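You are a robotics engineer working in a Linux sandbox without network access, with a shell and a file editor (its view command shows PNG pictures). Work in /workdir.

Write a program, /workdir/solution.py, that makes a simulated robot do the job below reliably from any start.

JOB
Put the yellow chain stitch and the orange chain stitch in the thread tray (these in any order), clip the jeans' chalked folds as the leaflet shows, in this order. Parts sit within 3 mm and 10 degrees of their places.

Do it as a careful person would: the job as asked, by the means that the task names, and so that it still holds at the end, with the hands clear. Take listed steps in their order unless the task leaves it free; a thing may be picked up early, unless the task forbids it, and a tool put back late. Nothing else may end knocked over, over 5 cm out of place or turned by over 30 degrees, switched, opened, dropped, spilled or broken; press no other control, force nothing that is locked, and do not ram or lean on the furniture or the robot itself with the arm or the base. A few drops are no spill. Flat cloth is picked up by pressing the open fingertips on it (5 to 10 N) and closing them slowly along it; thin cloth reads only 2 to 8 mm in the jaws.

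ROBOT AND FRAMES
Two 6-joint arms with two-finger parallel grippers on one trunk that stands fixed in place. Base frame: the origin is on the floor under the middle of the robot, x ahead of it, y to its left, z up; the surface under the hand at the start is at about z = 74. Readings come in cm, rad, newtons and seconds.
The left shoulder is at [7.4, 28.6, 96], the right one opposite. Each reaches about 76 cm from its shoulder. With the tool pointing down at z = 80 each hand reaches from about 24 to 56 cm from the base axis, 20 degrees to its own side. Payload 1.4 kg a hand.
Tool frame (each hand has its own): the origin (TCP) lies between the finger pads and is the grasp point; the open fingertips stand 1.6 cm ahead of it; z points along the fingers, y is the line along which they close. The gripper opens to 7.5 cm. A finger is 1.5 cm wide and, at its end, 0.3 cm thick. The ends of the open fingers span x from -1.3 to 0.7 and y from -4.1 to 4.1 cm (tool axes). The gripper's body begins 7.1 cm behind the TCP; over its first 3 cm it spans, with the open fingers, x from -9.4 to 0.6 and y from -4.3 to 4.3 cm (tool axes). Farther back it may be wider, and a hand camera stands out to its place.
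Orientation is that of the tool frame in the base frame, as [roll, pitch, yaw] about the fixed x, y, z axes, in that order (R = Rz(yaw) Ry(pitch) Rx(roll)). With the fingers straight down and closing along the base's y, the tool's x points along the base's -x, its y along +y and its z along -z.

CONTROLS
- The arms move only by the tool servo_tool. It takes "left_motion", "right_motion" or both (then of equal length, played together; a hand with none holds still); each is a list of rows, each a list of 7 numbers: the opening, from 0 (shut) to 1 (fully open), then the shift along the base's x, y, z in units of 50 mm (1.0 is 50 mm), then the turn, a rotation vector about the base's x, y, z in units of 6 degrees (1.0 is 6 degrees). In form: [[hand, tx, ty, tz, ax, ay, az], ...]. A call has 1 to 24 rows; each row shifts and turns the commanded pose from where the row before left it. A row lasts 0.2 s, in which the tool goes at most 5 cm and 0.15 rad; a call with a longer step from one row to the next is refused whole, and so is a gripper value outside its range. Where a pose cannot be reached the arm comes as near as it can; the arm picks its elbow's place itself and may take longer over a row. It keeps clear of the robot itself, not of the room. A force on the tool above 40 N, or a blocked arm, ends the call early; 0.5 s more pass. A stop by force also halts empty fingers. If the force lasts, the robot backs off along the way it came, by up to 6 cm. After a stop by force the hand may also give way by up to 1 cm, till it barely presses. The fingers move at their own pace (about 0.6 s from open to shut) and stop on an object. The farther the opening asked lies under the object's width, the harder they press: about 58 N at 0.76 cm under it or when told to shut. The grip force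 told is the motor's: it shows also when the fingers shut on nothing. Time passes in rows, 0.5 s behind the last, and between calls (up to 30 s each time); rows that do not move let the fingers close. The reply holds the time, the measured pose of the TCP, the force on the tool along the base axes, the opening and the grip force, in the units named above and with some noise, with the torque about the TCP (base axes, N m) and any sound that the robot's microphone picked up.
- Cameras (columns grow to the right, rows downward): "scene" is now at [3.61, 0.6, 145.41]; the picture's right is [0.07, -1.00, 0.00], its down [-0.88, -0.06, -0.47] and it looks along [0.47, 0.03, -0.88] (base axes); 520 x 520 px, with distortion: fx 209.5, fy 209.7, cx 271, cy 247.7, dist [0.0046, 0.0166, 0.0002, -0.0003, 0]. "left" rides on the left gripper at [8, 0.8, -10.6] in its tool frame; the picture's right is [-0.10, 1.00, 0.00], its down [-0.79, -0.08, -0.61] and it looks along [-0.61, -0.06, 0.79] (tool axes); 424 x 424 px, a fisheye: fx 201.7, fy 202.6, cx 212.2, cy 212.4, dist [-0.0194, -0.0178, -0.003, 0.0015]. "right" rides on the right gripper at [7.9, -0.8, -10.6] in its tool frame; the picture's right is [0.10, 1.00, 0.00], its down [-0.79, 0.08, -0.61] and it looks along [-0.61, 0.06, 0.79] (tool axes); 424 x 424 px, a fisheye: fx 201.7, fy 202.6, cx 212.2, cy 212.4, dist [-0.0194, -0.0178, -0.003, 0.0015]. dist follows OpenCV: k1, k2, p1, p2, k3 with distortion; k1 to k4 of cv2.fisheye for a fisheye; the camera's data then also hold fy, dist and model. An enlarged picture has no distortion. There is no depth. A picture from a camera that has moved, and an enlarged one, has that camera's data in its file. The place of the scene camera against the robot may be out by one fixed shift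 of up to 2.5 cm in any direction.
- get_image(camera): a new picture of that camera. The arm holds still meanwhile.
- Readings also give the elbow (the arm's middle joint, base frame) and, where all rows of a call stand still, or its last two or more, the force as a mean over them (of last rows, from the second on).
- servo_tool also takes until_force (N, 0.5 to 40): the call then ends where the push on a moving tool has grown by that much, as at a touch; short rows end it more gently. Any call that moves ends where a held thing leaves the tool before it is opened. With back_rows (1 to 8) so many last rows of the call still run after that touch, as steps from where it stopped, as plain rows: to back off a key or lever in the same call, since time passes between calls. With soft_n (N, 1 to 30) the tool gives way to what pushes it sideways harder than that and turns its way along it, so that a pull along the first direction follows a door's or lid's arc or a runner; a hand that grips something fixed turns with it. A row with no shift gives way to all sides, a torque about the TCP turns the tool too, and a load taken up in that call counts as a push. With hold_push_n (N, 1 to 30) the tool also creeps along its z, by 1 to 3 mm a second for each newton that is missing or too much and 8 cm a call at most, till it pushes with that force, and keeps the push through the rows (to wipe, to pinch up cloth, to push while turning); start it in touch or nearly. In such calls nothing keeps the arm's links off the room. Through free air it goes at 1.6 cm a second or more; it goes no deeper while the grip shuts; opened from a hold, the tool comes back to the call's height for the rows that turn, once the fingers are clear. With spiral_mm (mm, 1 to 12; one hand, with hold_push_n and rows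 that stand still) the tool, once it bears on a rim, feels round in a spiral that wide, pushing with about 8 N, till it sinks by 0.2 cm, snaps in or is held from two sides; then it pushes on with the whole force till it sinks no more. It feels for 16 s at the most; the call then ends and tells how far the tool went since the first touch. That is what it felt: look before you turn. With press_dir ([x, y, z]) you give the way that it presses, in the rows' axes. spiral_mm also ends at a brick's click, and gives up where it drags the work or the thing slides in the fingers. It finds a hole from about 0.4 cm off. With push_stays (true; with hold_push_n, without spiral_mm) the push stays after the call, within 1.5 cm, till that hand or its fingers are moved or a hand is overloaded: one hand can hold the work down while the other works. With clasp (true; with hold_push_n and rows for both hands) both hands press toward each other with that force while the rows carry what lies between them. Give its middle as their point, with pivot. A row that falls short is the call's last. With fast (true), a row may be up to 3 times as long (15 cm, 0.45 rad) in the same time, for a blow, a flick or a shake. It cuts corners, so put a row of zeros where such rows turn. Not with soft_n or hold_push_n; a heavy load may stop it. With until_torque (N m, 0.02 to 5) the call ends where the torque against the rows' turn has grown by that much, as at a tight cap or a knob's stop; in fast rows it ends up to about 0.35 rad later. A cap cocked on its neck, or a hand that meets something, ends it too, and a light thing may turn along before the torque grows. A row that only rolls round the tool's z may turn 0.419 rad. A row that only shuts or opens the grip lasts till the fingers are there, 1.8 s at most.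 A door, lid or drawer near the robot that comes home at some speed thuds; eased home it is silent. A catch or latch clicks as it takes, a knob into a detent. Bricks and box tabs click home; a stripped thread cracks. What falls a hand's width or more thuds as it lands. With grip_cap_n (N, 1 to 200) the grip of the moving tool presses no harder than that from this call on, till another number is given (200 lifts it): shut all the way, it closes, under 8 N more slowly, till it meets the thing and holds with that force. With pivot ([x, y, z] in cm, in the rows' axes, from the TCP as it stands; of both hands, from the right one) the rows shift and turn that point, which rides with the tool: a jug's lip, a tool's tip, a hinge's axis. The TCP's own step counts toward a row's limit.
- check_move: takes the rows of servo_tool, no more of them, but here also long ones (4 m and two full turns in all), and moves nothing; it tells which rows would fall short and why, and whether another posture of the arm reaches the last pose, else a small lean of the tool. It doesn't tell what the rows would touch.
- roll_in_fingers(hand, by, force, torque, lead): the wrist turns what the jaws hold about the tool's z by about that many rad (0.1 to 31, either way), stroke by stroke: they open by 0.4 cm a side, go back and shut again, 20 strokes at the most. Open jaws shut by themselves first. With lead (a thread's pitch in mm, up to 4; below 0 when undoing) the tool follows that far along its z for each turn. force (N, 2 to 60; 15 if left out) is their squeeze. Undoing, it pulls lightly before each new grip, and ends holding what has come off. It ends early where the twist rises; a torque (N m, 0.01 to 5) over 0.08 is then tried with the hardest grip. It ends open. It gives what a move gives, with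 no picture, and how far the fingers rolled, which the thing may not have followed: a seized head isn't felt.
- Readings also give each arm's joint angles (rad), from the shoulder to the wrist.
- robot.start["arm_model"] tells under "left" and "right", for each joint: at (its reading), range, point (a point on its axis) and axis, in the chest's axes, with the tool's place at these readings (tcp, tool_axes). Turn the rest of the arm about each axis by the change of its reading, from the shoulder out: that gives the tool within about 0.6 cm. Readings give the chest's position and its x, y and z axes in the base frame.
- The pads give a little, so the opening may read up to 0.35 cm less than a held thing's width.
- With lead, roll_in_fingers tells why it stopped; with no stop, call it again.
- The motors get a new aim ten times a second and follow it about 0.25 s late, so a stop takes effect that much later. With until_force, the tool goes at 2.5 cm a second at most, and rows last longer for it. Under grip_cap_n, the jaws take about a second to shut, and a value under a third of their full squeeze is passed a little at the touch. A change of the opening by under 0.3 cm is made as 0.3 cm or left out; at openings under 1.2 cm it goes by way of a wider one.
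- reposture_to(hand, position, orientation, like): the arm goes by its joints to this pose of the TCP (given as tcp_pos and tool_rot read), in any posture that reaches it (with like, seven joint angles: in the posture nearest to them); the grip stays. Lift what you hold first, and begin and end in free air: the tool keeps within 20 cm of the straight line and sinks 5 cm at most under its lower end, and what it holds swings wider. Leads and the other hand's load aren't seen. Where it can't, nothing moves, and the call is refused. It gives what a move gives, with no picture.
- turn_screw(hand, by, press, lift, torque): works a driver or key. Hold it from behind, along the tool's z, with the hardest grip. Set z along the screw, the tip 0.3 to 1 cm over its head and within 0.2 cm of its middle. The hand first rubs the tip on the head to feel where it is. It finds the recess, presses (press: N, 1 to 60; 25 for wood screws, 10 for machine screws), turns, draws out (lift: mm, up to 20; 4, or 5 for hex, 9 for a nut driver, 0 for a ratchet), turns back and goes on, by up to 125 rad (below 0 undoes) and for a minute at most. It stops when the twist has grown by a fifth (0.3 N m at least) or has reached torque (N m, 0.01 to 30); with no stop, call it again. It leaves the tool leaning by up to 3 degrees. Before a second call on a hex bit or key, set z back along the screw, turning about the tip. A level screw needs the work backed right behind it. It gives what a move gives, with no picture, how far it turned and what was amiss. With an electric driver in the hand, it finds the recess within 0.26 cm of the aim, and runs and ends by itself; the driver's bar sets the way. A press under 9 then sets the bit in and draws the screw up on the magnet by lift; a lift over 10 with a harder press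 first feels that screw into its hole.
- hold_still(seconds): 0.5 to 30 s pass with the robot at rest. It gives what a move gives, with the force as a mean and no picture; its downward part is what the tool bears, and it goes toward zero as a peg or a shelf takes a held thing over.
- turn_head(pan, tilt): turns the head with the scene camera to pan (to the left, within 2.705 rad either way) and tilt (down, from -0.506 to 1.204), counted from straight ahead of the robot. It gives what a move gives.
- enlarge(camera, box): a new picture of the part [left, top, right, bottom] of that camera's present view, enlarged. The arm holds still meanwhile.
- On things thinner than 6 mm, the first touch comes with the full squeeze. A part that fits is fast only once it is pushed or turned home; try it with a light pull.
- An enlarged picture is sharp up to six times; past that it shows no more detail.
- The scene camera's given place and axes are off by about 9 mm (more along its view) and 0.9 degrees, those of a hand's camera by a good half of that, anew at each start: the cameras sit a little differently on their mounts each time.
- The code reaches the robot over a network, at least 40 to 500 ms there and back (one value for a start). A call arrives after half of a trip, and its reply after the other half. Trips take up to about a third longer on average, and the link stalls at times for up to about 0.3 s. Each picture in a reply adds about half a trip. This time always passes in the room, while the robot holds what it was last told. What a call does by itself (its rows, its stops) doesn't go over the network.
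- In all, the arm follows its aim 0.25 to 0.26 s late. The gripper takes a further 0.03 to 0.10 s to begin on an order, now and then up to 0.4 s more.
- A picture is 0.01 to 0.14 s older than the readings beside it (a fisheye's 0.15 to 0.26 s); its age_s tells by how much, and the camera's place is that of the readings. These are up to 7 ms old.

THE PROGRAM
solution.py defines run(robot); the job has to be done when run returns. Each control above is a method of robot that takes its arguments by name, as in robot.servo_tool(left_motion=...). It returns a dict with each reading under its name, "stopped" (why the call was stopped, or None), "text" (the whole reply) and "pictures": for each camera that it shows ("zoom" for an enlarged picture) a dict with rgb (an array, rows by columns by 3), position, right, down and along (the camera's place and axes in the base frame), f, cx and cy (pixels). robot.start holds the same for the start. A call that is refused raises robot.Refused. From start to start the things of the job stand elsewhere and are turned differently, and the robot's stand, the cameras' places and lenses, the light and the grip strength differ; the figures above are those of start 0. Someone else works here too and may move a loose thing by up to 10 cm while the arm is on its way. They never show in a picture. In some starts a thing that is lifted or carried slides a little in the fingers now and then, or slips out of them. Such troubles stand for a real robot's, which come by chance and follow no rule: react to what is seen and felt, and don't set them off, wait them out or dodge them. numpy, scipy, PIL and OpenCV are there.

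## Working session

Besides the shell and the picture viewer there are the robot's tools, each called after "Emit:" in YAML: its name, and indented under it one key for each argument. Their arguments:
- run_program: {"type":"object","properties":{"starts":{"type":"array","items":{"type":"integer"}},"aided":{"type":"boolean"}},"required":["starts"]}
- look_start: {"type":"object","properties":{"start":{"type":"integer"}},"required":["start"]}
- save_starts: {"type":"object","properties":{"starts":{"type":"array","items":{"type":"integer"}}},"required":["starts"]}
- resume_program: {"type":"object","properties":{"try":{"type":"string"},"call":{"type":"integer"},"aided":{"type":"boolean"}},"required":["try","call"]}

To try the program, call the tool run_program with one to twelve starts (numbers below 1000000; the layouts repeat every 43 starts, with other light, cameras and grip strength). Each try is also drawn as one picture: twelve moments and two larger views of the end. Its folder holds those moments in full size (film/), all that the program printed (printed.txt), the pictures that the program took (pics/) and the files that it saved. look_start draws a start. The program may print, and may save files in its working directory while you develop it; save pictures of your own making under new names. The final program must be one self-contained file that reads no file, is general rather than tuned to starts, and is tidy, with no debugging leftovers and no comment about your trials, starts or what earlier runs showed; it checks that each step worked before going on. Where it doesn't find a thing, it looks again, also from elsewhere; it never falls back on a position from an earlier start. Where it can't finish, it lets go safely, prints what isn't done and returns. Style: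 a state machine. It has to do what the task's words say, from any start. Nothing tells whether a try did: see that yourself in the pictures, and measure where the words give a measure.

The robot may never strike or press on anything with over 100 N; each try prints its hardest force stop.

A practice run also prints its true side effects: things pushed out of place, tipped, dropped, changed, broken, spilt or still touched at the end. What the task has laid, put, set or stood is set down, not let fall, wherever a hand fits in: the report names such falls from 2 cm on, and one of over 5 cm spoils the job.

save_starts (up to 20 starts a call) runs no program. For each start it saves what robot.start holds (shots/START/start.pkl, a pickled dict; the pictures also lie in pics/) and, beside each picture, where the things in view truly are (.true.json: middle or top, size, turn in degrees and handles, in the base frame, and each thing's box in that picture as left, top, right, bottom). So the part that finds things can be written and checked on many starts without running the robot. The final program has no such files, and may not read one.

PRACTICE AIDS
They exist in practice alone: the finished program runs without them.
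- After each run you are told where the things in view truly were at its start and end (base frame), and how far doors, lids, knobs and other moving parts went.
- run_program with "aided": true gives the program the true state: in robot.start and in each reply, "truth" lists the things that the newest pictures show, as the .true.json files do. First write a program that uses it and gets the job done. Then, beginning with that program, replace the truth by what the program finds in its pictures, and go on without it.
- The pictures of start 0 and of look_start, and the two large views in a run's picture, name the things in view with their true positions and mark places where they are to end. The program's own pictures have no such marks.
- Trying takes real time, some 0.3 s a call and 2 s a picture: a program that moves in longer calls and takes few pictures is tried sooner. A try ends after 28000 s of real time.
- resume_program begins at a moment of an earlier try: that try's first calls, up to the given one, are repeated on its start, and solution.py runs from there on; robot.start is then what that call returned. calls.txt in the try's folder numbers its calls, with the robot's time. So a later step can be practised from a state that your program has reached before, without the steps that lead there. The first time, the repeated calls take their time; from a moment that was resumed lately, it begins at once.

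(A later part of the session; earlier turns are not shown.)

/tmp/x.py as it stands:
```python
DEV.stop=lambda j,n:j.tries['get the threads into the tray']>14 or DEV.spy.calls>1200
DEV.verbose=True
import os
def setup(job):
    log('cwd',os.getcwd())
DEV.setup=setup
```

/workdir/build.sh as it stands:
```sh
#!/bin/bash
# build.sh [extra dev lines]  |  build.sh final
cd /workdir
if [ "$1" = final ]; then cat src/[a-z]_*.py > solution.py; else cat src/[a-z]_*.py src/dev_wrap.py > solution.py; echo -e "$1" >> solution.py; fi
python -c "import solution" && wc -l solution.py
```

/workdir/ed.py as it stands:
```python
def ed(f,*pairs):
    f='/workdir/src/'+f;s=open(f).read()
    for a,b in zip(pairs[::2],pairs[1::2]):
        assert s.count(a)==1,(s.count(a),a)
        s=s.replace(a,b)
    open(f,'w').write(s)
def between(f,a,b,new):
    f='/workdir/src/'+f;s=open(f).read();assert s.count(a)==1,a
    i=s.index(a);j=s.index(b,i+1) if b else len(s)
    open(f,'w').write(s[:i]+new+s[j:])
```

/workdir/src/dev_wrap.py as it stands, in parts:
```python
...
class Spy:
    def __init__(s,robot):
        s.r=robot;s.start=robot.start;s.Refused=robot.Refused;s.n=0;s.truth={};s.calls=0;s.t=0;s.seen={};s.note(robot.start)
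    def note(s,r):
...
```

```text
truly, at the start (base frame, cm): yellow chain stitch middle [44.1, 11.1, 77.5]; tray top [45.5, 36.0, 75.3], turned 0.0 degrees; red fold clip middle [35.5, -19.0, 77.2], turned 0.0 degrees; red fold clip middle [40.5, -19.0, 77.2], turned 0.0 degrees; red fold clip middle [45.5, -19.0, 77.2], turned 0.0 degrees; red fold clip middle [50.5, -19.0, 77.2], turned 0.0 degrees; red fold clip middle [55.5, -19.0, 77.2], turned 0.0 degrees; green dart clip middle [44.8, -29.7, 76.7], turned 170.0 degrees; green dart clip middle [55.7, -29.9, 76.7], turned 113.0 degrees; green dart clip middle [32.3, -24.7, 76.7], turned 148.0 degrees; green dart clip middle [52.6, -35.0, 75.8], turned 81.0 degrees; jeans on the padded form middle [45.5, 4.5, 77.2], turned -90.0 degrees; unpicking board middle [45.5, 6.0, 75.0], turned -90.0 degrees; thread tray middle [45.5, 36.0, 76.0], turned 0.0 degrees
truly, at the end (base frame, cm): yellow chain stitch middle [44.1, 11.1, 77.5]; tray top [45.5, 36.0, 75.3], turned 0.0 degrees; orange chain stitch middle [46.9, 11.1, 77.5]; red fold clip middle [35.5, -19.0, 77.2], turned 0.0 degrees; red fold clip middle [40.5, -19.0, 77.2], turned 0.0 degrees; red fold clip middle [45.5, -19.0, 77.2], turned 0.0 degrees; red fold clip middle [50.5, -19.0, 77.2], turned 0.0 degrees; red fold clip middle [55.5, -19.0, 77.2], turned 0.0 degrees; green dart clip middle [44.8, -29.7, 76.7], turned 170.0 degrees; green dart clip middle [55.7, -29.9, 76.7], turned 113.0 degrees; green dart clip middle [32.3, -24.7, 76.7], turned 148.0 degrees; green dart clip middle [52.6, -35.0, 75.8], turned 81.0 degrees; thread tray middle [45.5, 36.0, 76.0], turned 0.0 degrees
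Traceback (most recent call last):
  File "solution.py", line 1886, in run
    DEV.spy=Spy(robot);DEV.job=Job(DEV.spy);DEV.setup(DEV.job);DEV.job.run();pickle.dump(MOVES,open('moves.pkl','wb'));log('END t=%.0f cpu %.0f'%(DEV.spy.t,time.process_time()))
                                                               ~~~~~~~~~~~^^
  File "solution.py", line 1357, in run
    state = state()
  File "solution.py", line 1871, in g
    try: r=f(self)
           ~^^^^^^
  File "solution.py", line 1396, in survey
    if not station.find_board(self.count('find the board', 8)):
           ~~~~~~~~~~~~~~~~~~^^^^^^^^^^^^^^^^^^^^^^^^^^^^^^^^^
  File "solution.py", line 1826, in g
    r=f(*a,**k);after(r,*a,**k);return r
  File "solution.py", line 1297, in find_board
    self.overview()
    ~~~~~~~~~~~~~^^
  File "solution.py", line 1826, in g
    r=f(*a,**k);after(r,*a,**k);return r
                ~~~~~^^^^^^^^^^
  File "solution.py", line 1845, in <lambda>
    hook(Station,'overview',lambda r,st:(log('  overview',[v.picture['n'] for v in st.overviews]),record(st.overviews)))
                                                                                                  ~~~~~~^^^^^^^^^^^^^^
  File "solution.py", line 1832, in record
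    REC.append(dict(call=DEV.spy.calls,n=[v.picture.get('n') for v in views],pose=views[0].pose,tray=st.tray,truth=DEV.spy.truth,B=getattr(DEV.spy,'B',None),state=DEV.state,clips=[(c.colour,c.pose) for c in st.clips],**k));pickle.dump(REC,open('log.pkl','wb'))
                                                                                                                                                                                                                               ~~~~~~~~~~~^^^^^^^^^^^^^^^^^^^^^^^^^^
AttributeError: Can't get local object 'Spy.__getattr__.<locals>.f'

start 22: the program crashed; ended at 14 s after 8 calls; force stops 0; side effects: none; picture: runs/030_start22/film.png
truly, at the start (base frame, cm): tray top [50.5, 36.0, 75.3], turned 0.0 degrees; red fold clip middle [40.5, -19.0, 77.2], turned 0.0 degrees; red fold clip middle [45.5, -19.0, 77.2], turned 0.0 degrees; red fold clip middle [50.5, -19.0, 77.2], turned 0.0 degrees; red fold clip middle [55.5, -19.0, 77.2], turned 0.0 degrees; red fold clip middle [60.5, -19.0, 77.2], turned 0.0 degrees; green dart clip middle [53.8, -28.1, 76.7], turned -89.0 degrees; green dart clip middle [40.6, -33.9, 74.6], turned 167.0 degrees; green dart clip middle [62.6, -30.2, 76.7], turned -25.0 degrees; green dart clip middle [50.7, -24.7, 76.7], turned -87.0 degrees; jeans on the padded form middle [50.5, 4.5, 77.2], turned -90.0 degrees; unpicking board middle [50.5, 6.0, 75.0], turned -90.0 degrees
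truly, at the end (base frame, cm): yellow chain stitch middle [49.1, 11.1, 77.5]; tray top [50.5, 36.0, 75.3], turned 0.0 degrees; orange chain stitch middle [51.9, 11.1, 77.5]; red fold clip middle [40.5, -19.0, 77.2], turned 0.0 degrees; red fold clip middle [45.5, -19.0, 77.2], turned 0.0 degrees; red fold clip middle [50.5, -19.0, 77.2], turned 0.0 degrees; red fold clip middle [55.5, -19.0, 77.2], turned 0.0 degrees; red fold clip middle [60.5, -19.0, 77.2], turned 0.0 degrees; green dart clip middle [53.8, -28.1, 76.7], turned -89.0 degrees; green dart clip middle [40.6, -33.9, 74.6], turned 167.0 degrees; green dart clip middle [62.6, -30.2, 76.7], turned -25.0 degrees; green dart clip middle [50.7, -24.7, 76.7], turned -87.0 degrees; thread tray middle [50.5, 36.0, 76.0], turned 0.0 degrees
Traceback (most recent call last):
  File "solution.py", line 1886, in run
    DEV.spy=Spy(robot);DEV.job=Job(DEV.spy);DEV.setup(DEV.job);DEV.job.run();pickle.dump(MOVES,open('moves.pkl','wb'));log('END t=%.0f cpu %.0f'%(DEV.spy.t,time.process_time()))
                                                               ~~~~~~~~~~~^^
  File "solution.py", line 1357, in run
    state = state()
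  File "solution.py", line 1871, in g
    try: r=f(self)
           ~^^^^^^
  File "solution.py", line 1396, in survey
    if not station.find_board(self.count('find the board', 8)):
           ~~~~~~~~~~~~~~~~~~^^^^^^^^^^^^^^^^^^^^^^^^^^^^^^^^^
  File "solution.py", line 1826, in g
    r=f(*a,**k);after(r,*a,**k);return r
  File "solution.py", line 1297, in find_board
    self.overview()
    ~~~~~~~~~~~~~^^
  File "solution.py", line 1826, in g
    r=f(*a,**k);after(r,*a,**k);return r
                ~~~~~^^^^^^^^^^
  File "solution.py", line 1845, in <lambda>
    hook(Station,'overview',lambda r,st:(log('  overview',[v.picture['n'] for v in st.overviews]),record(st.overviews)))
                                                                                                  ~~~~~~^^^^^^^^^^^^^^
  File "solution.py", line 1832, in record
    REC.append(dict(call=DEV.spy.calls,n=[v.picture.get('n') for v in views],pose=views[0].pose,tray=st.tray,truth=DEV.spy.truth,B=getattr(DEV.spy,'B',None),state=DEV.state,clips=[(c.colour,c.pose) for c in st.clips],**k));pickle.dump(REC,open('log.pkl','wb'))
                                                                                                                                                                                                                               ~~~~~~~~~~~^^^^^^^^^^^^^^^^^^^^^^^^^^
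AttributeError: Can't get local object 'Spy.__getattr__.<locals>.f'

start 23: the program crashed; ended at 10 s after 9 calls; force stops 0; side effects: none; picture: runs/030_start23/film.png
truly, at the start (base frame, cm): yellow chain stitch middle [34.1, 6.1, 77.5]; tray top [35.5, 31.0, 75.3], turned 0.0 degrees; orange chain stitch middle [36.9, 6.1, 77.5]; red fold clip middle [25.5, -24.0, 77.2], turned 0.0 degrees; red fold clip middle [30.5, -24.0, 77.2], turned 0.0 degrees; red fold clip middle [35.5, -24.0, 77.2], turned 0.0 degrees; red fold clip middle [40.5, -24.0, 77.2], turned 0.0 degrees; red fold clip middle [45.5, -24.0, 77.2], turned 0.0 degrees; green dart clip middle [34.1, -37.5, 75.8], turned 175.0 degrees; green dart clip middle [40.3, -32.5, 76.7], turned 173.0 degrees; green dart clip middle [47.8, -34.5, 76.7], turned 121.0 degrees; green dart clip middle [28.4, -38.4, 75.8], turned -125.0 degrees; jeans on the padded form middle [35.5, -0.5, 77.2], turned -90.0 degrees; unpicking board middle [35.5, 1.0, 75.0], turned -90.0 degrees; thread tray middle [35.5, 31.0, 76.0], turned 0.0 degrees
truly, at the end (base frame, cm): yellow chain stitch middle [34.1, 6.1, 77.5]; tray top [35.5, 31.0, 75.3], turned 0.0 degrees; orange chain stitch middle [36.9, 6.1, 77.5]; red fold clip middle [25.5, -24.0, 77.2], turned 0.0 degrees; red fold clip middle [30.5, -24.0, 77.2], turned 0.0 degrees; red fold clip middle [35.5, -24.0, 77.2], turned 0.0 degrees; red fold clip middle [40.5, -24.0, 77.2], turned 0.0 degrees; red fold clip middle [45.5, -24.0, 77.2], turned 0.0 degrees; green dart clip middle [34.1, -37.5, 75.8], turned 175.0 degrees; green dart clip middle [40.3, -32.5, 76.7], turned 173.0 degrees; green dart clip middle [47.8, -34.5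, 76.7], turned 121.0 degrees; green dart clip middle [28.4, -38.4, 75.8], turned -125.0 degrees; thread tray middle [35.5, 31.0, 76.0], turned 0.0 degrees; small blue jeans middle [59.9, 53.4, 77.0], its own corners (two of the hem, then the upper outer ends) [[59.2, 54.5, 74.2], [51.5, 53.7, 74.6], [49.6, 48.0, 75.6], [59.3, 59.3, 80.1]], the middle of its top edge [60.2, 52.2, 77.6], 22% lying open
Traceback (most recent call last):
  File "solution.py", line 1886, in run
    DEV.spy=Spy(robot);DEV.job=Job(DEV.spy);DEV.setup(DEV.job);DEV.job.run();pickle.dump(MOVES,open('moves.pkl','wb'));log('END t=%.0f cpu %.0f'%(DEV.spy.t,time.process_time()))
                                                               ~~~~~~~~~~~^^
  File "solution.py", line 1357, in run
    state = state()
  File "solution.py", line 1871, in g
    try: r=f(self)
           ~^^^^^^
  File "solution.py", line 1396, in survey
    if not station.find_board(self.count('find the board', 8)):
           ~~~~~~~~~~~~~~~~~~^^^^^^^^^^^^^^^^^^^^^^^^^^^^^^^^^
  File "solution.py", line 1826, in g
    r=f(*a,**k);after(r,*a,**k);return r
  File "solution.py", line 1297, in find_board
    self.overview()
    ~~~~~~~~~~~~~^^
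  File "solution.py", line 1826, in g
    r=f(*a,**k);after(r,*a,**k);return r
                ~~~~~^^^^^^^^^^
  File "solution.py", line 1845, in <lambda>
    hook(Station,'overview',lambda r,st:(log('  overview',[v.picture['n'] for v in st.overviews]),record(st.overviews)))
                                                                                                  ~~~~~~^^^^^^^^^^^^^^
  File "solution.py", line 1832, in record
    REC.append(dict(call=DEV.spy.calls,n=[v.picture.get('n') for v in views],pose=views[0].pose,tray=st.tray,truth=DEV.spy.truth,B=getattr(DEV.spy,'B',None),state=DEV.state,clips=[(c.colour,c.pose) for c in st.clips],**k));pickle.dump(REC,open('log.pkl','wb'))
                                                                                                                                                                                                                               ~~~~~~~~~~~^^^^^^^^^^^^^^^^^^^^^^^^^^
AttributeError: Can't get local object 'Spy.__getattr__.<locals>.f'

start 24: the program crashed; ended at 12 s after 8 calls; force stops 0; side effects: none; picture: runs/030_start24/film.png
truly, at the start (base frame, cm): tray top [45.5, 21.0, 75.3], turned 0.0 degrees; red fold clip middle [35.5, -34.0, 77.2], turned 0.0 degrees; red fold clip middle [40.5, -34.0, 77.2], turned 0.0 degrees; red fold clip middle [45.5, -34.0, 77.2], turned 0.0 degrees; red fold clip middle [50.5, -34.0, 77.2], turned 0.0 degrees; red fold clip middle [55.5, -34.0, 77.2], turned 0.0 degrees; green dart clip middle [30.7, -34.2, 76.7], turned 50.0 degrees; green dart clip middle [32.2, -42.1, 76.7], turned 12.0 degrees; green dart clip middle [54.9, -51.3, 75.8], turned -137.0 degrees; green dart clip middle [38.9, -36.6, 76.7], turned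 -155.0 degrees; jeans on the padded form middle [45.5, -10.5, 77.2], turned -90.0 degrees; unpicking board middle [45.5, -9.0, 75.0], turned -90.0 degrees; thread tray middle [45.5, 21.0, 76.0], turned 0.0 degrees
truly, at the end (base frame, cm): yellow chain stitch middle [44.1, -3.9, 77.5]; tray top [45.5, 21.0, 75.3], turned 0.0 degrees; orange chain stitch middle [46.9, -3.9, 77.5]; red fold clip middle [35.5, -34.0, 77.2], turned 0.0 degrees; red fold clip middle [40.5, -34.0, 77.2], turned 0.0 degrees; red fold clip middle [45.5, -34.0, 77.2], turned 0.0 degrees; red fold clip middle [50.5, -34.0, 77.2], turned 0.0 degrees; red fold clip middle [55.5, -34.0, 77.2], turned 0.0 degrees; green dart clip middle [30.7, -34.2, 76.7], turned 50.0 degrees; green dart clip middle [32.2, -42.1, 76.7], turned 12.0 degrees; green dart clip middle [54.9, -51.3, 75.8], turned -137.0 degrees; green dart clip middle [38.9, -36.6, 76.7], turned -155.0 degrees; thread tray middle [45.5, 21.0, 76.0], turned 0.0 degrees; jeans on the padded form middle [45.5, -10.5, 77.2], turned -90.0 degrees
Traceback (most recent call last):
  File "solution.py", line 1886, in run
    DEV.spy=Spy(robot);DEV.job=Job(DEV.spy);DEV.setup(DEV.job);DEV.job.run();pickle.dump(MOVES,open('moves.pkl','wb'));log('END t=%.0f cpu %.0f'%(DEV.spy.t,time.process_time()))
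                                                               ~~~~~~~~~~~^^
  File "solution.py", line 1357, in run
    state = state()
  File "solution.py", line 1871, in g
    try: r=f(self)
           ~^^^^^^
  File "solution.py", line 1396, in survey
    if not station.find_board(self.count('find the board', 8)):
           ~~~~~~~~~~~~~~~~~~^^^^^^^^^^^^^^^^^^^^^^^^^^^^^^^^^
  File "solution.py", line 1826, in g
    r=f(*a,**k);after(r,*a,**k);return r
  File "solution.py", line 1297, in find_board
    self.overview()
    ~~~~~~~~~~~~~^^
  File "solution.py", line 1826, in g
    r=f(*a,**k);after(r,*a,**k);return r
                ~~~~~^^^^^^^^^^
  File "solution.py", line 1845, in <lambda>
    hook(Station,'overview',lambda r,st:(log('  overview',[v.picture['n'] for v in st.overviews]),record(st.overviews)))
                                                                                                  ~~~~~~^^^^^^^^^^^^^^
  File "solution.py", line 1832, in record
    REC.append(dict(call=DEV.spy.calls,n=[v.picture.get('n') for v in views],pose=views[0].pose,tray=st.tray,truth=DEV.spy.truth,B=getattr(DEV.spy,'B',None),state=DEV.state,clips=[(c.colour,c.pose) for c in st.clips],**k));pickle.dump(REC,open('log.pkl','wb'))
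                                                                                                                                                                                                                               ~~~~~~~~~~~^^^^^^^^^^^^^^^^^^^^^^^^^^
AttributeError: Can't get local object 'Spy.__getattr__.<locals>.f'

start 25: the program crashed; ended at 11 s after 8 calls; force stops 0; side effects: none; picture: runs/030_start25/film.png
truly, at the start (base frame, cm): yellow chain stitch middle [34.1, 16.1, 77.5]; tray top [35.5, 41.0, 75.3], turned 0.0 degrees; orange chain stitch middle [36.9, 16.1, 77.5]; red fold clip middle [25.5, -14.0, 77.2], turned 0.0 degrees; red fold clip middle [30.5, -14.0, 77.2], turned 0.0 degrees; red fold clip middle [35.5, -14.0, 77.2], turned 0.0 degrees; red fold clip middle [40.5, -14.0, 77.2], turned 0.0 degrees; red fold clip middle [45.5, -14.0, 77.2], turned 0.0 degrees; green dart clip middle [30.2, -27.4, 75.8], turned 13.0 degrees; green dart clip middle [36.9, -20.4, 76.7], turned -46.0 degrees; green dart clip middle [21.5, -18.8, 76.7], turned 126.0 degrees; green dart clip middle [47.1, -25.7, 76.7], turned 49.0 degrees; jeans on the padded form middle [35.5, 9.5, 77.2], turned -90.0 degrees; unpicking board middle [35.5, 11.0, 75.0], turned -90.0 degrees; thread tray middle [35.5, 41.0, 76.0], turned 0.0 degrees; taking-in leaflet middle [69.3, 4.8, 87.3], turned -99.0 degrees
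truly, at the end (base frame, cm): yellow chain stitch middle [34.1, 16.1, 77.5]; tray top [35.5, 41.0, 75.3], turned 0.0 degrees; orange chain stitch middle [36.9, 16.1, 77.5]; red fold clip middle [25.5, -14.0, 77.2], turned 0.0 degrees; red fold clip middle [30.5, -14.0, 77.2], turned 0.0 degrees; red fold clip middle [35.5, -14.0, 77.2], turned 0.0 degrees; red fold clip middle [40.5, -14.0, 77.2], turned 0.0 degrees; red fold clip middle [45.5, -14.0, 77.2], turned 0.0 degrees; green dart clip middle [30.2, -27.4, 75.8], turned 13.0 degrees; green dart clip middle [36.9, -20.4, 76.7], turned -46.0 degrees; green dart clip middle [21.5, -18.8, 76.7], turned 126.0 degrees; green dart clip middle [47.1, -25.7, 76.7], turned 49.0 degrees; thread tray middle [35.5, 41.0, 76.0], turned 0.0 degrees; jeans on the padded form middle [35.5, 9.5, 77.2], turned -90.0 degrees; unpicking board middle [35.5, 11.0, 75.0], turned -90.0 degrees; small blue jeans middle [59.9, 63.4, 77.0], its own corners (two of the hem, then the upper outer ends) [[59.2, 64.5, 74.2], [51.6, 63.7, 74.6], [49.6, 58.0, 75.6], [59.3, 69.3, 80.1]], the middle of its top edge [60.2, 62.1, 77.6], 22% lying open
Traceback (most recent call last):
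  File "solution.py", line 1886, in run
    DEV.spy=Spy(robot);DEV.job=Job(DEV.spy);DEV.setup(DEV.job);DEV.job.run();pickle.dump(MOVES,open('moves.pkl','wb'));log('END t=%.0f cpu %.0f'%(DEV.spy.t,time.process_time()))
                                                               ~~~~~~~~~~~^^
  File "solution.py", line 1357, in run
    state = state()
  File "solution.py", line 1871, in g
    try: r=f(self)
           ~^^^^^^
  File "solution.py", line 1396, in survey
    if not station.find_board(self.count('find the board', 8)):
           ~~~~~~~~~~~~~~~~~~^^^^^^^^^^^^^^^^^^^^^^^^^^^^^^^^^
  File "solution.py", line 1826, in g
    r=f(*a,**k);after(r,*a,**k);return r
  File "solution.py", line 1297, in find_board
    self.overview()
    ~~~~~~~~~~~~~^^
  File "solution.py", line 1826, in g
    r=f(*a,**k);after(r,*a,**k);return r
                ~~~~~^^^^^^^^^^
  File "solution.py", line 1845, in <lambda>
    hook(Station,'overview',lambda r,st:(log('  overview',[v.picture['n'] for v in st.overviews]),record(st.overviews)))
                                                                                                  ~~~~~~^^^^^^^^^^^^^^
  File "solution.py", line 1832, in record
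    REC.append(dict(call=DEV.spy.calls,n=[v.picture.get('n') for v in views],pose=views[0].pose,tray=st.tray,truth=DEV.spy.truth,B=getattr(DEV.spy,'B',None),state=DEV.state,clips=[(c.colour,c.pose) for c in st.clips],**k));pickle.dump(REC,open('log.pkl','wb'))
                                                                                                                                                                                                                               ~~~~~~~~~~~^^^^^^^^^^^^^^^^^^^^^^^^^^
AttributeError: Can't get local object 'Spy.__getattr__.<locals>.f'

start 26: the program crashed; ended at 11 s after 9 calls; force stops 0; side effects: none; picture: runs/030_start26/film.png
truly, at the start (base frame, cm): yellow chain stitch middle [39.1, -3.9, 77.5]; tray top [40.5, 21.0, 75.3], turned 0.0 degrees; red fold clip middle [30.5, -34.0, 77.2], turned 0.0 degrees; red fold clip middle [35.5, -34.0, 77.2], turned 0.0 degrees; red fold clip middle [40.5, -34.0, 77.2], turned 0.0 degrees; red fold clip middle [45.5, -34.0, 77.2], turned 0.0 degrees; red fold clip middle [50.5, -34.0, 77.2], turned 0.0 degrees; green dart clip middle [30.3, -39.0, 76.7], turned 151.0 degrees; green dart clip middle [52.6, -38.4, 76.7], turned -146.0 degrees; green dart clip middle [49.9, -45.5, 76.7], turned -23.0 degrees; green dart clip middle [53.0, -52.5, 75.8], turned -5.0 degrees; jeans on the padded form middle [40.5, -10.5, 77.2], turned -90.0 degrees; unpicking board middle [40.5, -9.0, 75.0], turned -90.0 degrees; thread tray middle [40.5, 21.0, 76.0], turned 0.0 degrees
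truly, at the end (base frame, cm): yellow chain stitch middle [39.1, -3.9, 77.5]; tray top [40.5, 21.0, 75.3], turned 0.0 degrees; orange chain stitch middle [41.9, -3.9, 77.5]; red fold clip middle [30.5, -34.0, 77.2], turned 0.0 degrees; red fold clip middle [35.5, -34.0, 77.2], turned 0.0 degrees; red fold clip middle [40.5, -34.0, 77.2], turned 0.0 degrees; red fold clip middle [45.5, -34.0, 77.2], turned 0.0 degrees; red fold clip middle [50.5, -34.0, 77.2], turned 0.0 degrees; green dart clip middle [30.3, -39.0, 76.7], turned 151.0 degrees; green dart clip middle [52.6, -38.4, 76.7], turned -146.0 degrees; green dart clip middle [49.9, -45.5, 76.7], turned -23.0 degrees; green dart clip middle [53.0, -52.5, 75.8], turned -5.0 degrees; thread tray middle [40.5, 21.0, 76.0], turned 0.0 degrees; jeans on the padded form middle [40.5, -10.5, 77.2], turned -90.0 degrees; small blue jeans middle [64.9, 43.4, 77.0], its own corners (two of the hem, then the upper outer ends) [[64.2, 44.6, 74.2], [56.5, 43.7, 74.6], [54.6, 38.0, 75.6], [64.3, 49.3, 80.1]], the middle of its top edge [65.2, 42.2, 77.6], 22% lying open; unpicking board middle [40.5, -9.0, 75.0], turned -90.0 degrees
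Traceback (most recent call last):
  File "solution.py", line 1886, in run
    DEV.spy=Spy(robot);DEV.job=Job(DEV.spy);DEV.setup(DEV.job);DEV.job.run();pickle.dump(MOVES,open('moves.pkl','wb'));log('END t=%.0f cpu %.0f'%(DEV.spy.t,time.process_time()))
                                                               ~~~~~~~~~~~^^
  File "solution.py", line 1357, in run
    state = state()
  File "solution.py", line 1871, in g
    try: r=f(self)
           ~^^^^^^
  File "solution.py", line 1396, in survey
    if not station.find_board(self.count('find the board', 8)):
           ~~~~~~~~~~~~~~~~~~^^^^^^^^^^^^^^^^^^^^^^^^^^^^^^^^^
  File "solution.py", line 1826, in g
    r=f(*a,**k);after(r,*a,**k);return r
  File "solution.py", line 1297, in find_board
    self.overview()
    ~~~~~~~~~~~~~^^
  File "solution.py", line 1826, in g
    r=f(*a,**k);after(r,*a,**k);return r
                ~~~~~^^^^^^^^^^
  File "solution.py", line 1845, in <lambda>
    hook(Station,'overview',lambda r,st:(log('  overview',[v.picture['n'] for v in st.overviews]),record(st.overviews)))
                                                                                                  ~~~~~~^^^^^^^^^^^^^^
  File "solution.py", line 1832, in record
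    REC.append(dict(call=DEV.spy.calls,n=[v.picture.get('n') for v in views],pose=views[0].pose,tray=st.tray,truth=DEV.spy.truth,B=getattr(DEV.spy,'B',None),state=DEV.state,clips=[(c.colour,c.pose) for c in st.clips],**k));pickle.dump(REC,open('log.pkl','wb'))
                                                                                                                                                                                                                               ~~~~~~~~~~~^^^^^^^^^^^^^^^^^^^^^^^^^^
AttributeError: Can't get local object 'Spy.__getattr__.<locals>.f'

start 27: the program crashed; ended at 12 s after 9 calls; force stops 0; side effects: none; picture: runs/030_start27/film.png
truly, at the start (base frame, cm): yellow chain stitch middle [39.1, 1.1, 77.5]; tray top [40.5, 26.0, 75.3], turned 0.0 degrees; red fold clip middle [30.5, -29.0, 77.2], turned 0.0 degrees; red fold clip middle [35.5, -29.0, 77.2], turned 0.0 degrees; red fold clip middle [40.5, -29.0, 77.2], turned 0.0 degrees; red fold clip middle [45.5, -29.0, 77.2], turned 0.0 degrees; red fold clip middle [50.5, -29.0, 77.2], turned 0.0 degrees; green dart clip middle [44.5, -50.0, 75.8], turned 157.0 degrees; green dart clip middle [35.4, -45.4, 75.8], turned -171.0 degrees; green dart clip middle [30.9, -31.9, 76.7], turned -175.0 degrees; green dart clip middle [40.9, -46.1, 75.8], turned -113.0 degrees; jeans on the padded form middle [40.5, -5.5, 77.2], turned -90.0 degrees; unpicking board middle [40.5, -4.0, 75.0], turned -90.0 degrees; thread tray middle [40.5, 26.0, 76.0], turned 0.0 degrees
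truly, at the end (base frame, cm): yellow chain stitch middle [39.1, 1.1, 77.5]; tray top [40.5, 26.0, 75.3], turned 0.0 degrees; orange chain stitch middle [41.9, 1.1, 77.5]; red fold clip middle [30.5, -29.0, 77.2], turned 0.0 degrees; red fold clip middle [35.5, -29.0, 77.2], turned 0.0 degrees; red fold clip middle [40.5, -29.0, 77.2], turned 0.0 degrees; red fold clip middle [45.5, -29.0, 77.2], turned 0.0 degrees; red fold clip middle [50.5, -29.0, 77.2], turned 0.0 degrees; green dart clip middle [44.5, -50.0, 75.8], turned 157.0 degrees; green dart clip middle [35.4, -45.4, 75.8], turned -171.0 degrees; green dart clip middle [30.9, -31.9, 76.7], turned -175.0 degrees; green dart clip middle [40.9, -46.1, 75.8], turned -113.0 degrees; thread tray middle [40.5, 26.0, 76.0], turned 0.0 degrees; small blue jeans middle [64.9, 48.4, 77.0], its own corners (two of the hem, then the upper outer ends) [[64.2, 49.5, 74.2], [56.6, 48.7, 74.6], [54.6, 43.0, 75.6], [64.3, 54.3, 80.1]], the middle of its top edge [65.2, 47.1, 77.6], 22% lying open
Traceback (most recent call last):
  File "solution.py", line 1886, in run
    DEV.spy=Spy(robot);DEV.job=Job(DEV.spy);DEV.setup(DEV.job);DEV.job.run();pickle.dump(MOVES,open('moves.pkl','wb'));log('END t=%.0f cpu %.0f'%(DEV.spy.t,time.process_time()))
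                                                               ~~~~~~~~~~~^^
  File "solution.py", line 1357, in run
    state = state()
  File "solution.py", line 1871, in g
    try: r=f(self)
           ~^^^^^^
  File "solution.py", line 1396, in survey
    if not station.find_board(self.count('find the board', 8)):
           ~~~~~~~~~~~~~~~~~~^^^^^^^^^^^^^^^^^^^^^^^^^^^^^^^^^
  File "solution.py", line 1826, in g
    r=f(*a,**k);after(r,*a,**k);return r
  File "solution.py", line 1297, in find_board
    self.overview()
    ~~~~~~~~~~~~~^^
  File "solution.py", line 1826, in g
    r=f(*a,**k);after(r,*a,**k);return r
                ~~~~~^^^^^^^^^^
  File "solution.py", line 1845, in <lambda>
    hook(Station,'overview',lambda r,st:(log('  overview',[v.picture['n'] for v in st.overviews]),record(st.overviews)))
                                                                                                  ~~~~~~^^^^^^^^^^^^^^
  File "solution.py", line 1832, in record
    REC.append(dict(call=DEV.spy.calls,n=[v.picture.get('n') for v in views],pose=views[0].pose,tray=st.tray,truth=DEV.spy.truth,B=getattr(DEV.spy,'B',None),state=DEV.state,clips=[(c.colour,c.pose) for c in st.clips],**k));pickle.dump(REC,open('log.pkl','wb'))
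                                                                                                                                                                                                                               ~~~~~~~~~~~^^^^^^^^^^^^^^^^^^^^^^^^^^
AttributeError: Can't get local object 'Spy.__getattr__.<locals>.f'

start 28: the program crashed; ended at 14 s after 9 calls; force stops 0; side effects: none; picture: runs/030_start28/film.png
truly, at the start (base frame, cm): tray top [50.5, 21.0, 75.3], turned 0.0 degrees; red fold clip middle [40.5, -34.0, 77.2], turned 0.0 degrees; red fold clip middle [45.5, -34.0, 77.2], turned 0.0 degrees; red fold clip middle [50.5, -34.0, 77.2], turned 0.0 degrees; red fold clip middle [55.5, -34.0, 77.2], turned 0.0 degrees; red fold clip middle [60.5, -34.0, 77.2], turned 0.0 degrees; green dart clip middle [40.0, -47.7, 74.6], turned -73.0 degrees; green dart clip middle [43.5, -38.0, 76.7], turned 77.0 degrees; green dart clip middle [57.5, -52.1, 75.8], turned -163.0 degrees; green dart clip middle [54.4, -39.1, 76.7], turned -175.0 degrees; jeans on the padded form middle [50.5, -10.5, 77.2], turned -90.0 degrees; unpicking board middle [50.5, -9.0, 75.0], turned -90.0 degrees; thread tray middle [50.5, 21.0, 76.0], turned 0.0 degrees
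truly, at the end (base frame, cm): yellow chain stitch middle [49.1, -3.9, 77.5]; tray top [50.5, 21.0, 75.3], turned 0.0 degrees; orange chain stitch middle [51.9, -3.9, 77.5]; red fold clip middle [40.5, -34.0, 77.2], turned 0.0 degrees; red fold clip middle [45.5, -34.0, 77.2], turned 0.0 degrees; red fold clip middle [50.5, -34.0, 77.2], turned 0.0 degrees; red fold clip middle [55.5, -34.0, 77.2], turned 0.0 degrees; red fold clip middle [60.5, -34.0, 77.2], turned 0.0 degrees; green dart clip middle [40.0, -47.7, 74.6], turned -73.0 degrees; green dart clip middle [43.5, -38.0, 76.7], turned 77.0 degrees; green dart clip middle [57.5, -52.1, 75.8], turned -163.0 degrees; green dart clip middle [54.4, -39.1, 76.7], turned -175.0 degrees; thread tray middle [50.5, 21.0, 76.0], turned 0.0 degrees
Traceback (most recent call last):
  File "solution.py", line 1886, in run
    DEV.spy=Spy(robot);DEV.job=Job(DEV.spy);DEV.setup(DEV.job);DEV.job.run();pickle.dump(MOVES,open('moves.pkl','wb'));log('END t=%.0f cpu %.0f'%(DEV.spy.t,time.process_time()))
                                                               ~~~~~~~~~~~^^
  File "solution.py", line 1357, in run
    state = state()
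  File "solution.py", line 1871, in g
    try: r=f(self)
           ~^^^^^^
  File "solution.py", line 1396, in survey
    if not station.find_board(self.count('find the board', 8)):
           ~~~~~~~~~~~~~~~~~~^^^^^^^^^^^^^^^^^^^^^^^^^^^^^^^^^
  File "solution.py", line 1826, in g
    r=f(*a,**k);after(r,*a,**k);return r
  File "solution.py", line 1297, in find_board
    self.overview()
    ~~~~~~~~~~~~~^^
  File "solution.py", line 1826, in g
    r=f(*a,**k);after(r,*a,**k);return r
                ~~~~~^^^^^^^^^^
  File "solution.py", line 1845, in <lambda>
    hook(Station,'overview',lambda r,st:(log('  overview',[v.picture['n'] for v in st.overviews]),record(st.overviews)))
                                                                                                  ~~~~~~^^^^^^^^^^^^^^
  File "solution.py", line 1832, in record
    REC.append(dict(call=DEV.spy.calls,n=[v.picture.get('n') for v in views],pose=views[0].pose,tray=st.tray,truth=DEV.spy.truth,B=getattr(DEV.spy,'B',None),state=DEV.state,clips=[(c.colour,c.pose) for c in st.clips],**k));pickle.dump(REC,open('log.pkl','wb'))
                                                                                                                                                                                                                               ~~~~~~~~~~~^^^^^^^^^^^^^^^^^^^^^^^^^^
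AttributeError: Can't get local object 'Spy.__getattr__.<locals>.f'

start 29: the program crashed; ended at 11 s after 8 calls; force stops 0; side effects: none; picture: runs/030_start29/film.png
truly, at the start (base frame, cm): yellow chain stitch middle [39.1, 6.1, 77.5]; tray top [40.5, 31.0, 75.3], turned 0.0 degrees; red fold clip middle [30.5, -24.0, 77.2], turned 0.0 degrees; red fold clip middle [35.5, -24.0, 77.2], turned 0.0 degrees; red fold clip middle [40.5, -24.0, 77.2], turned 0.0 degrees; red fold clip middle [45.5, -24.0, 77.2], turned 0.0 degrees; red fold clip middle [50.5, -24.0, 77.2], turned 0.0 degrees; green dart clip middle [39.4, -43.9, 75.8], turned -111.0 degrees; green dart clip middle [52.7, -27.0, 76.7], turned -64.0 degrees; green dart clip middle [45.6, -41.5, 75.8], turned 165.0 degrees; green dart clip middle [26.2, -30.3, 76.7], turned -31.0 degrees; jeans on the padded form middle [40.5, -0.5, 77.2], turned -90.0 degrees; unpicking board middle [40.5, 1.0, 75.0], turned -90.0 degrees; thread tray middle [40.5, 31.0, 76.0], turned 0.0 degrees
truly, at the end (base frame, cm): yellow chain stitch middle [39.1, 6.1, 77.5]; tray top [40.5, 31.0, 75.3], turned 0.0 degrees; orange chain stitch middle [41.9, 6.1, 77.5]; red fold clip middle [30.5, -24.0, 77.2], turned 0.0 degrees; red fold clip middle [35.5, -24.0, 77.2], turned 0.0 degrees; red fold clip middle [40.5, -24.0, 77.2], turned 0.0 degrees; red fold clip middle [45.5, -24.0, 77.2], turned 0.0 degrees; red fold clip middle [50.5, -24.0, 77.2], turned 0.0 degrees; green dart clip middle [39.4, -43.9, 75.8], turned -111.0 degrees; green dart clip middle [52.7, -27.0, 76.7], turned -64.0 degrees; green dart clip middle [45.6, -41.5, 75.8], turned 165.0 degrees; green dart clip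 middle [26.2, -30.3, 76.7], turned -31.0 degrees; thread tray middle [40.5, 31.0, 76.0], turned 0.0 degrees; small blue jeans middle [64.9, 53.4, 77.0], its own corners (two of the hem, then the upper outer ends) [[64.2, 54.5, 74.2], [56.6, 53.7, 74.6], [54.6, 48.0, 75.6], [64.3, 59.3, 80.1]], the middle of its top edge [65.2, 52.1, 77.6], 22% lying open
Traceback (most recent call last):
  File "solution.py", line 1886, in run
    DEV.spy=Spy(robot);DEV.job=Job(DEV.spy);DEV.setup(DEV.job);DEV.job.run();pickle.dump(MOVES,open('moves.pkl','wb'));log('END t=%.0f cpu %.0f'%(DEV.spy.t,time.process_time()))
                                                               ~~~~~~~~~~~^^
  File "solution.py", line 1357, in run
    state = state()
  File "solution.py", line 1871, in g
    try: r=f(self)
           ~^^^^^^
  File "solution.py", line 1396, in survey
    if not station.find_board(self.count('find the board', 8)):
           ~~~~~~~~~~~~~~~~~~^^^^^^^^^^^^^^^^^^^^^^^^^^^^^^^^^
  File "solution.py", line 1826, in g
    r=f(*a,**k);after(r,*a,**k);return r
  File "solution.py", line 1297, in find_board
    self.overview()
    ~~~~~~~~~~~~~^^
  File "solution.py", line 1826, in g
    r=f(*a,**k);after(r,*a,**k);return r
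                ~~~~~^^^^^^^^^^
  File "solution.py", line 1845, in <lambda>
    hook(Station,'overview',lambda r,st:(log('  overview',[v.picture['n'] for v in st.overviews]),record(st.overviews)))
                                                                                                  ~~~~~~^^^^^^^^^^^^^^
  File "solution.py", line 1832, in record
    REC.append(dict(call=DEV.spy.calls,n=[v.picture.get('n') for v in views],pose=views[0].pose,tray=st.tray,truth=DEV.spy.truth,B=getattr(DEV.spy,'B',None),state=DEV.state,clips=[(c.colour,c.pose) for c in st.clips],**k));pickle.dump(REC,open('log.pkl','wb'))
                                                                                                                                                                                                                               ~~~~~~~~~~~^^^^^^^^^^^^^^^^^^^^^^^^^^
AttributeError: Can't get local object 'Spy.__getattr__.<locals>.f'
```

```bash
cd /workdir && python - <<'EOF'
from ed import *
ed('dev_wrap.py',"s.seen={};s.note","s.seen={};s.B=None;s.note")
EOF
./build.sh "$(cat /tmp/x.py)"
```

```text
1892 solution.py
```

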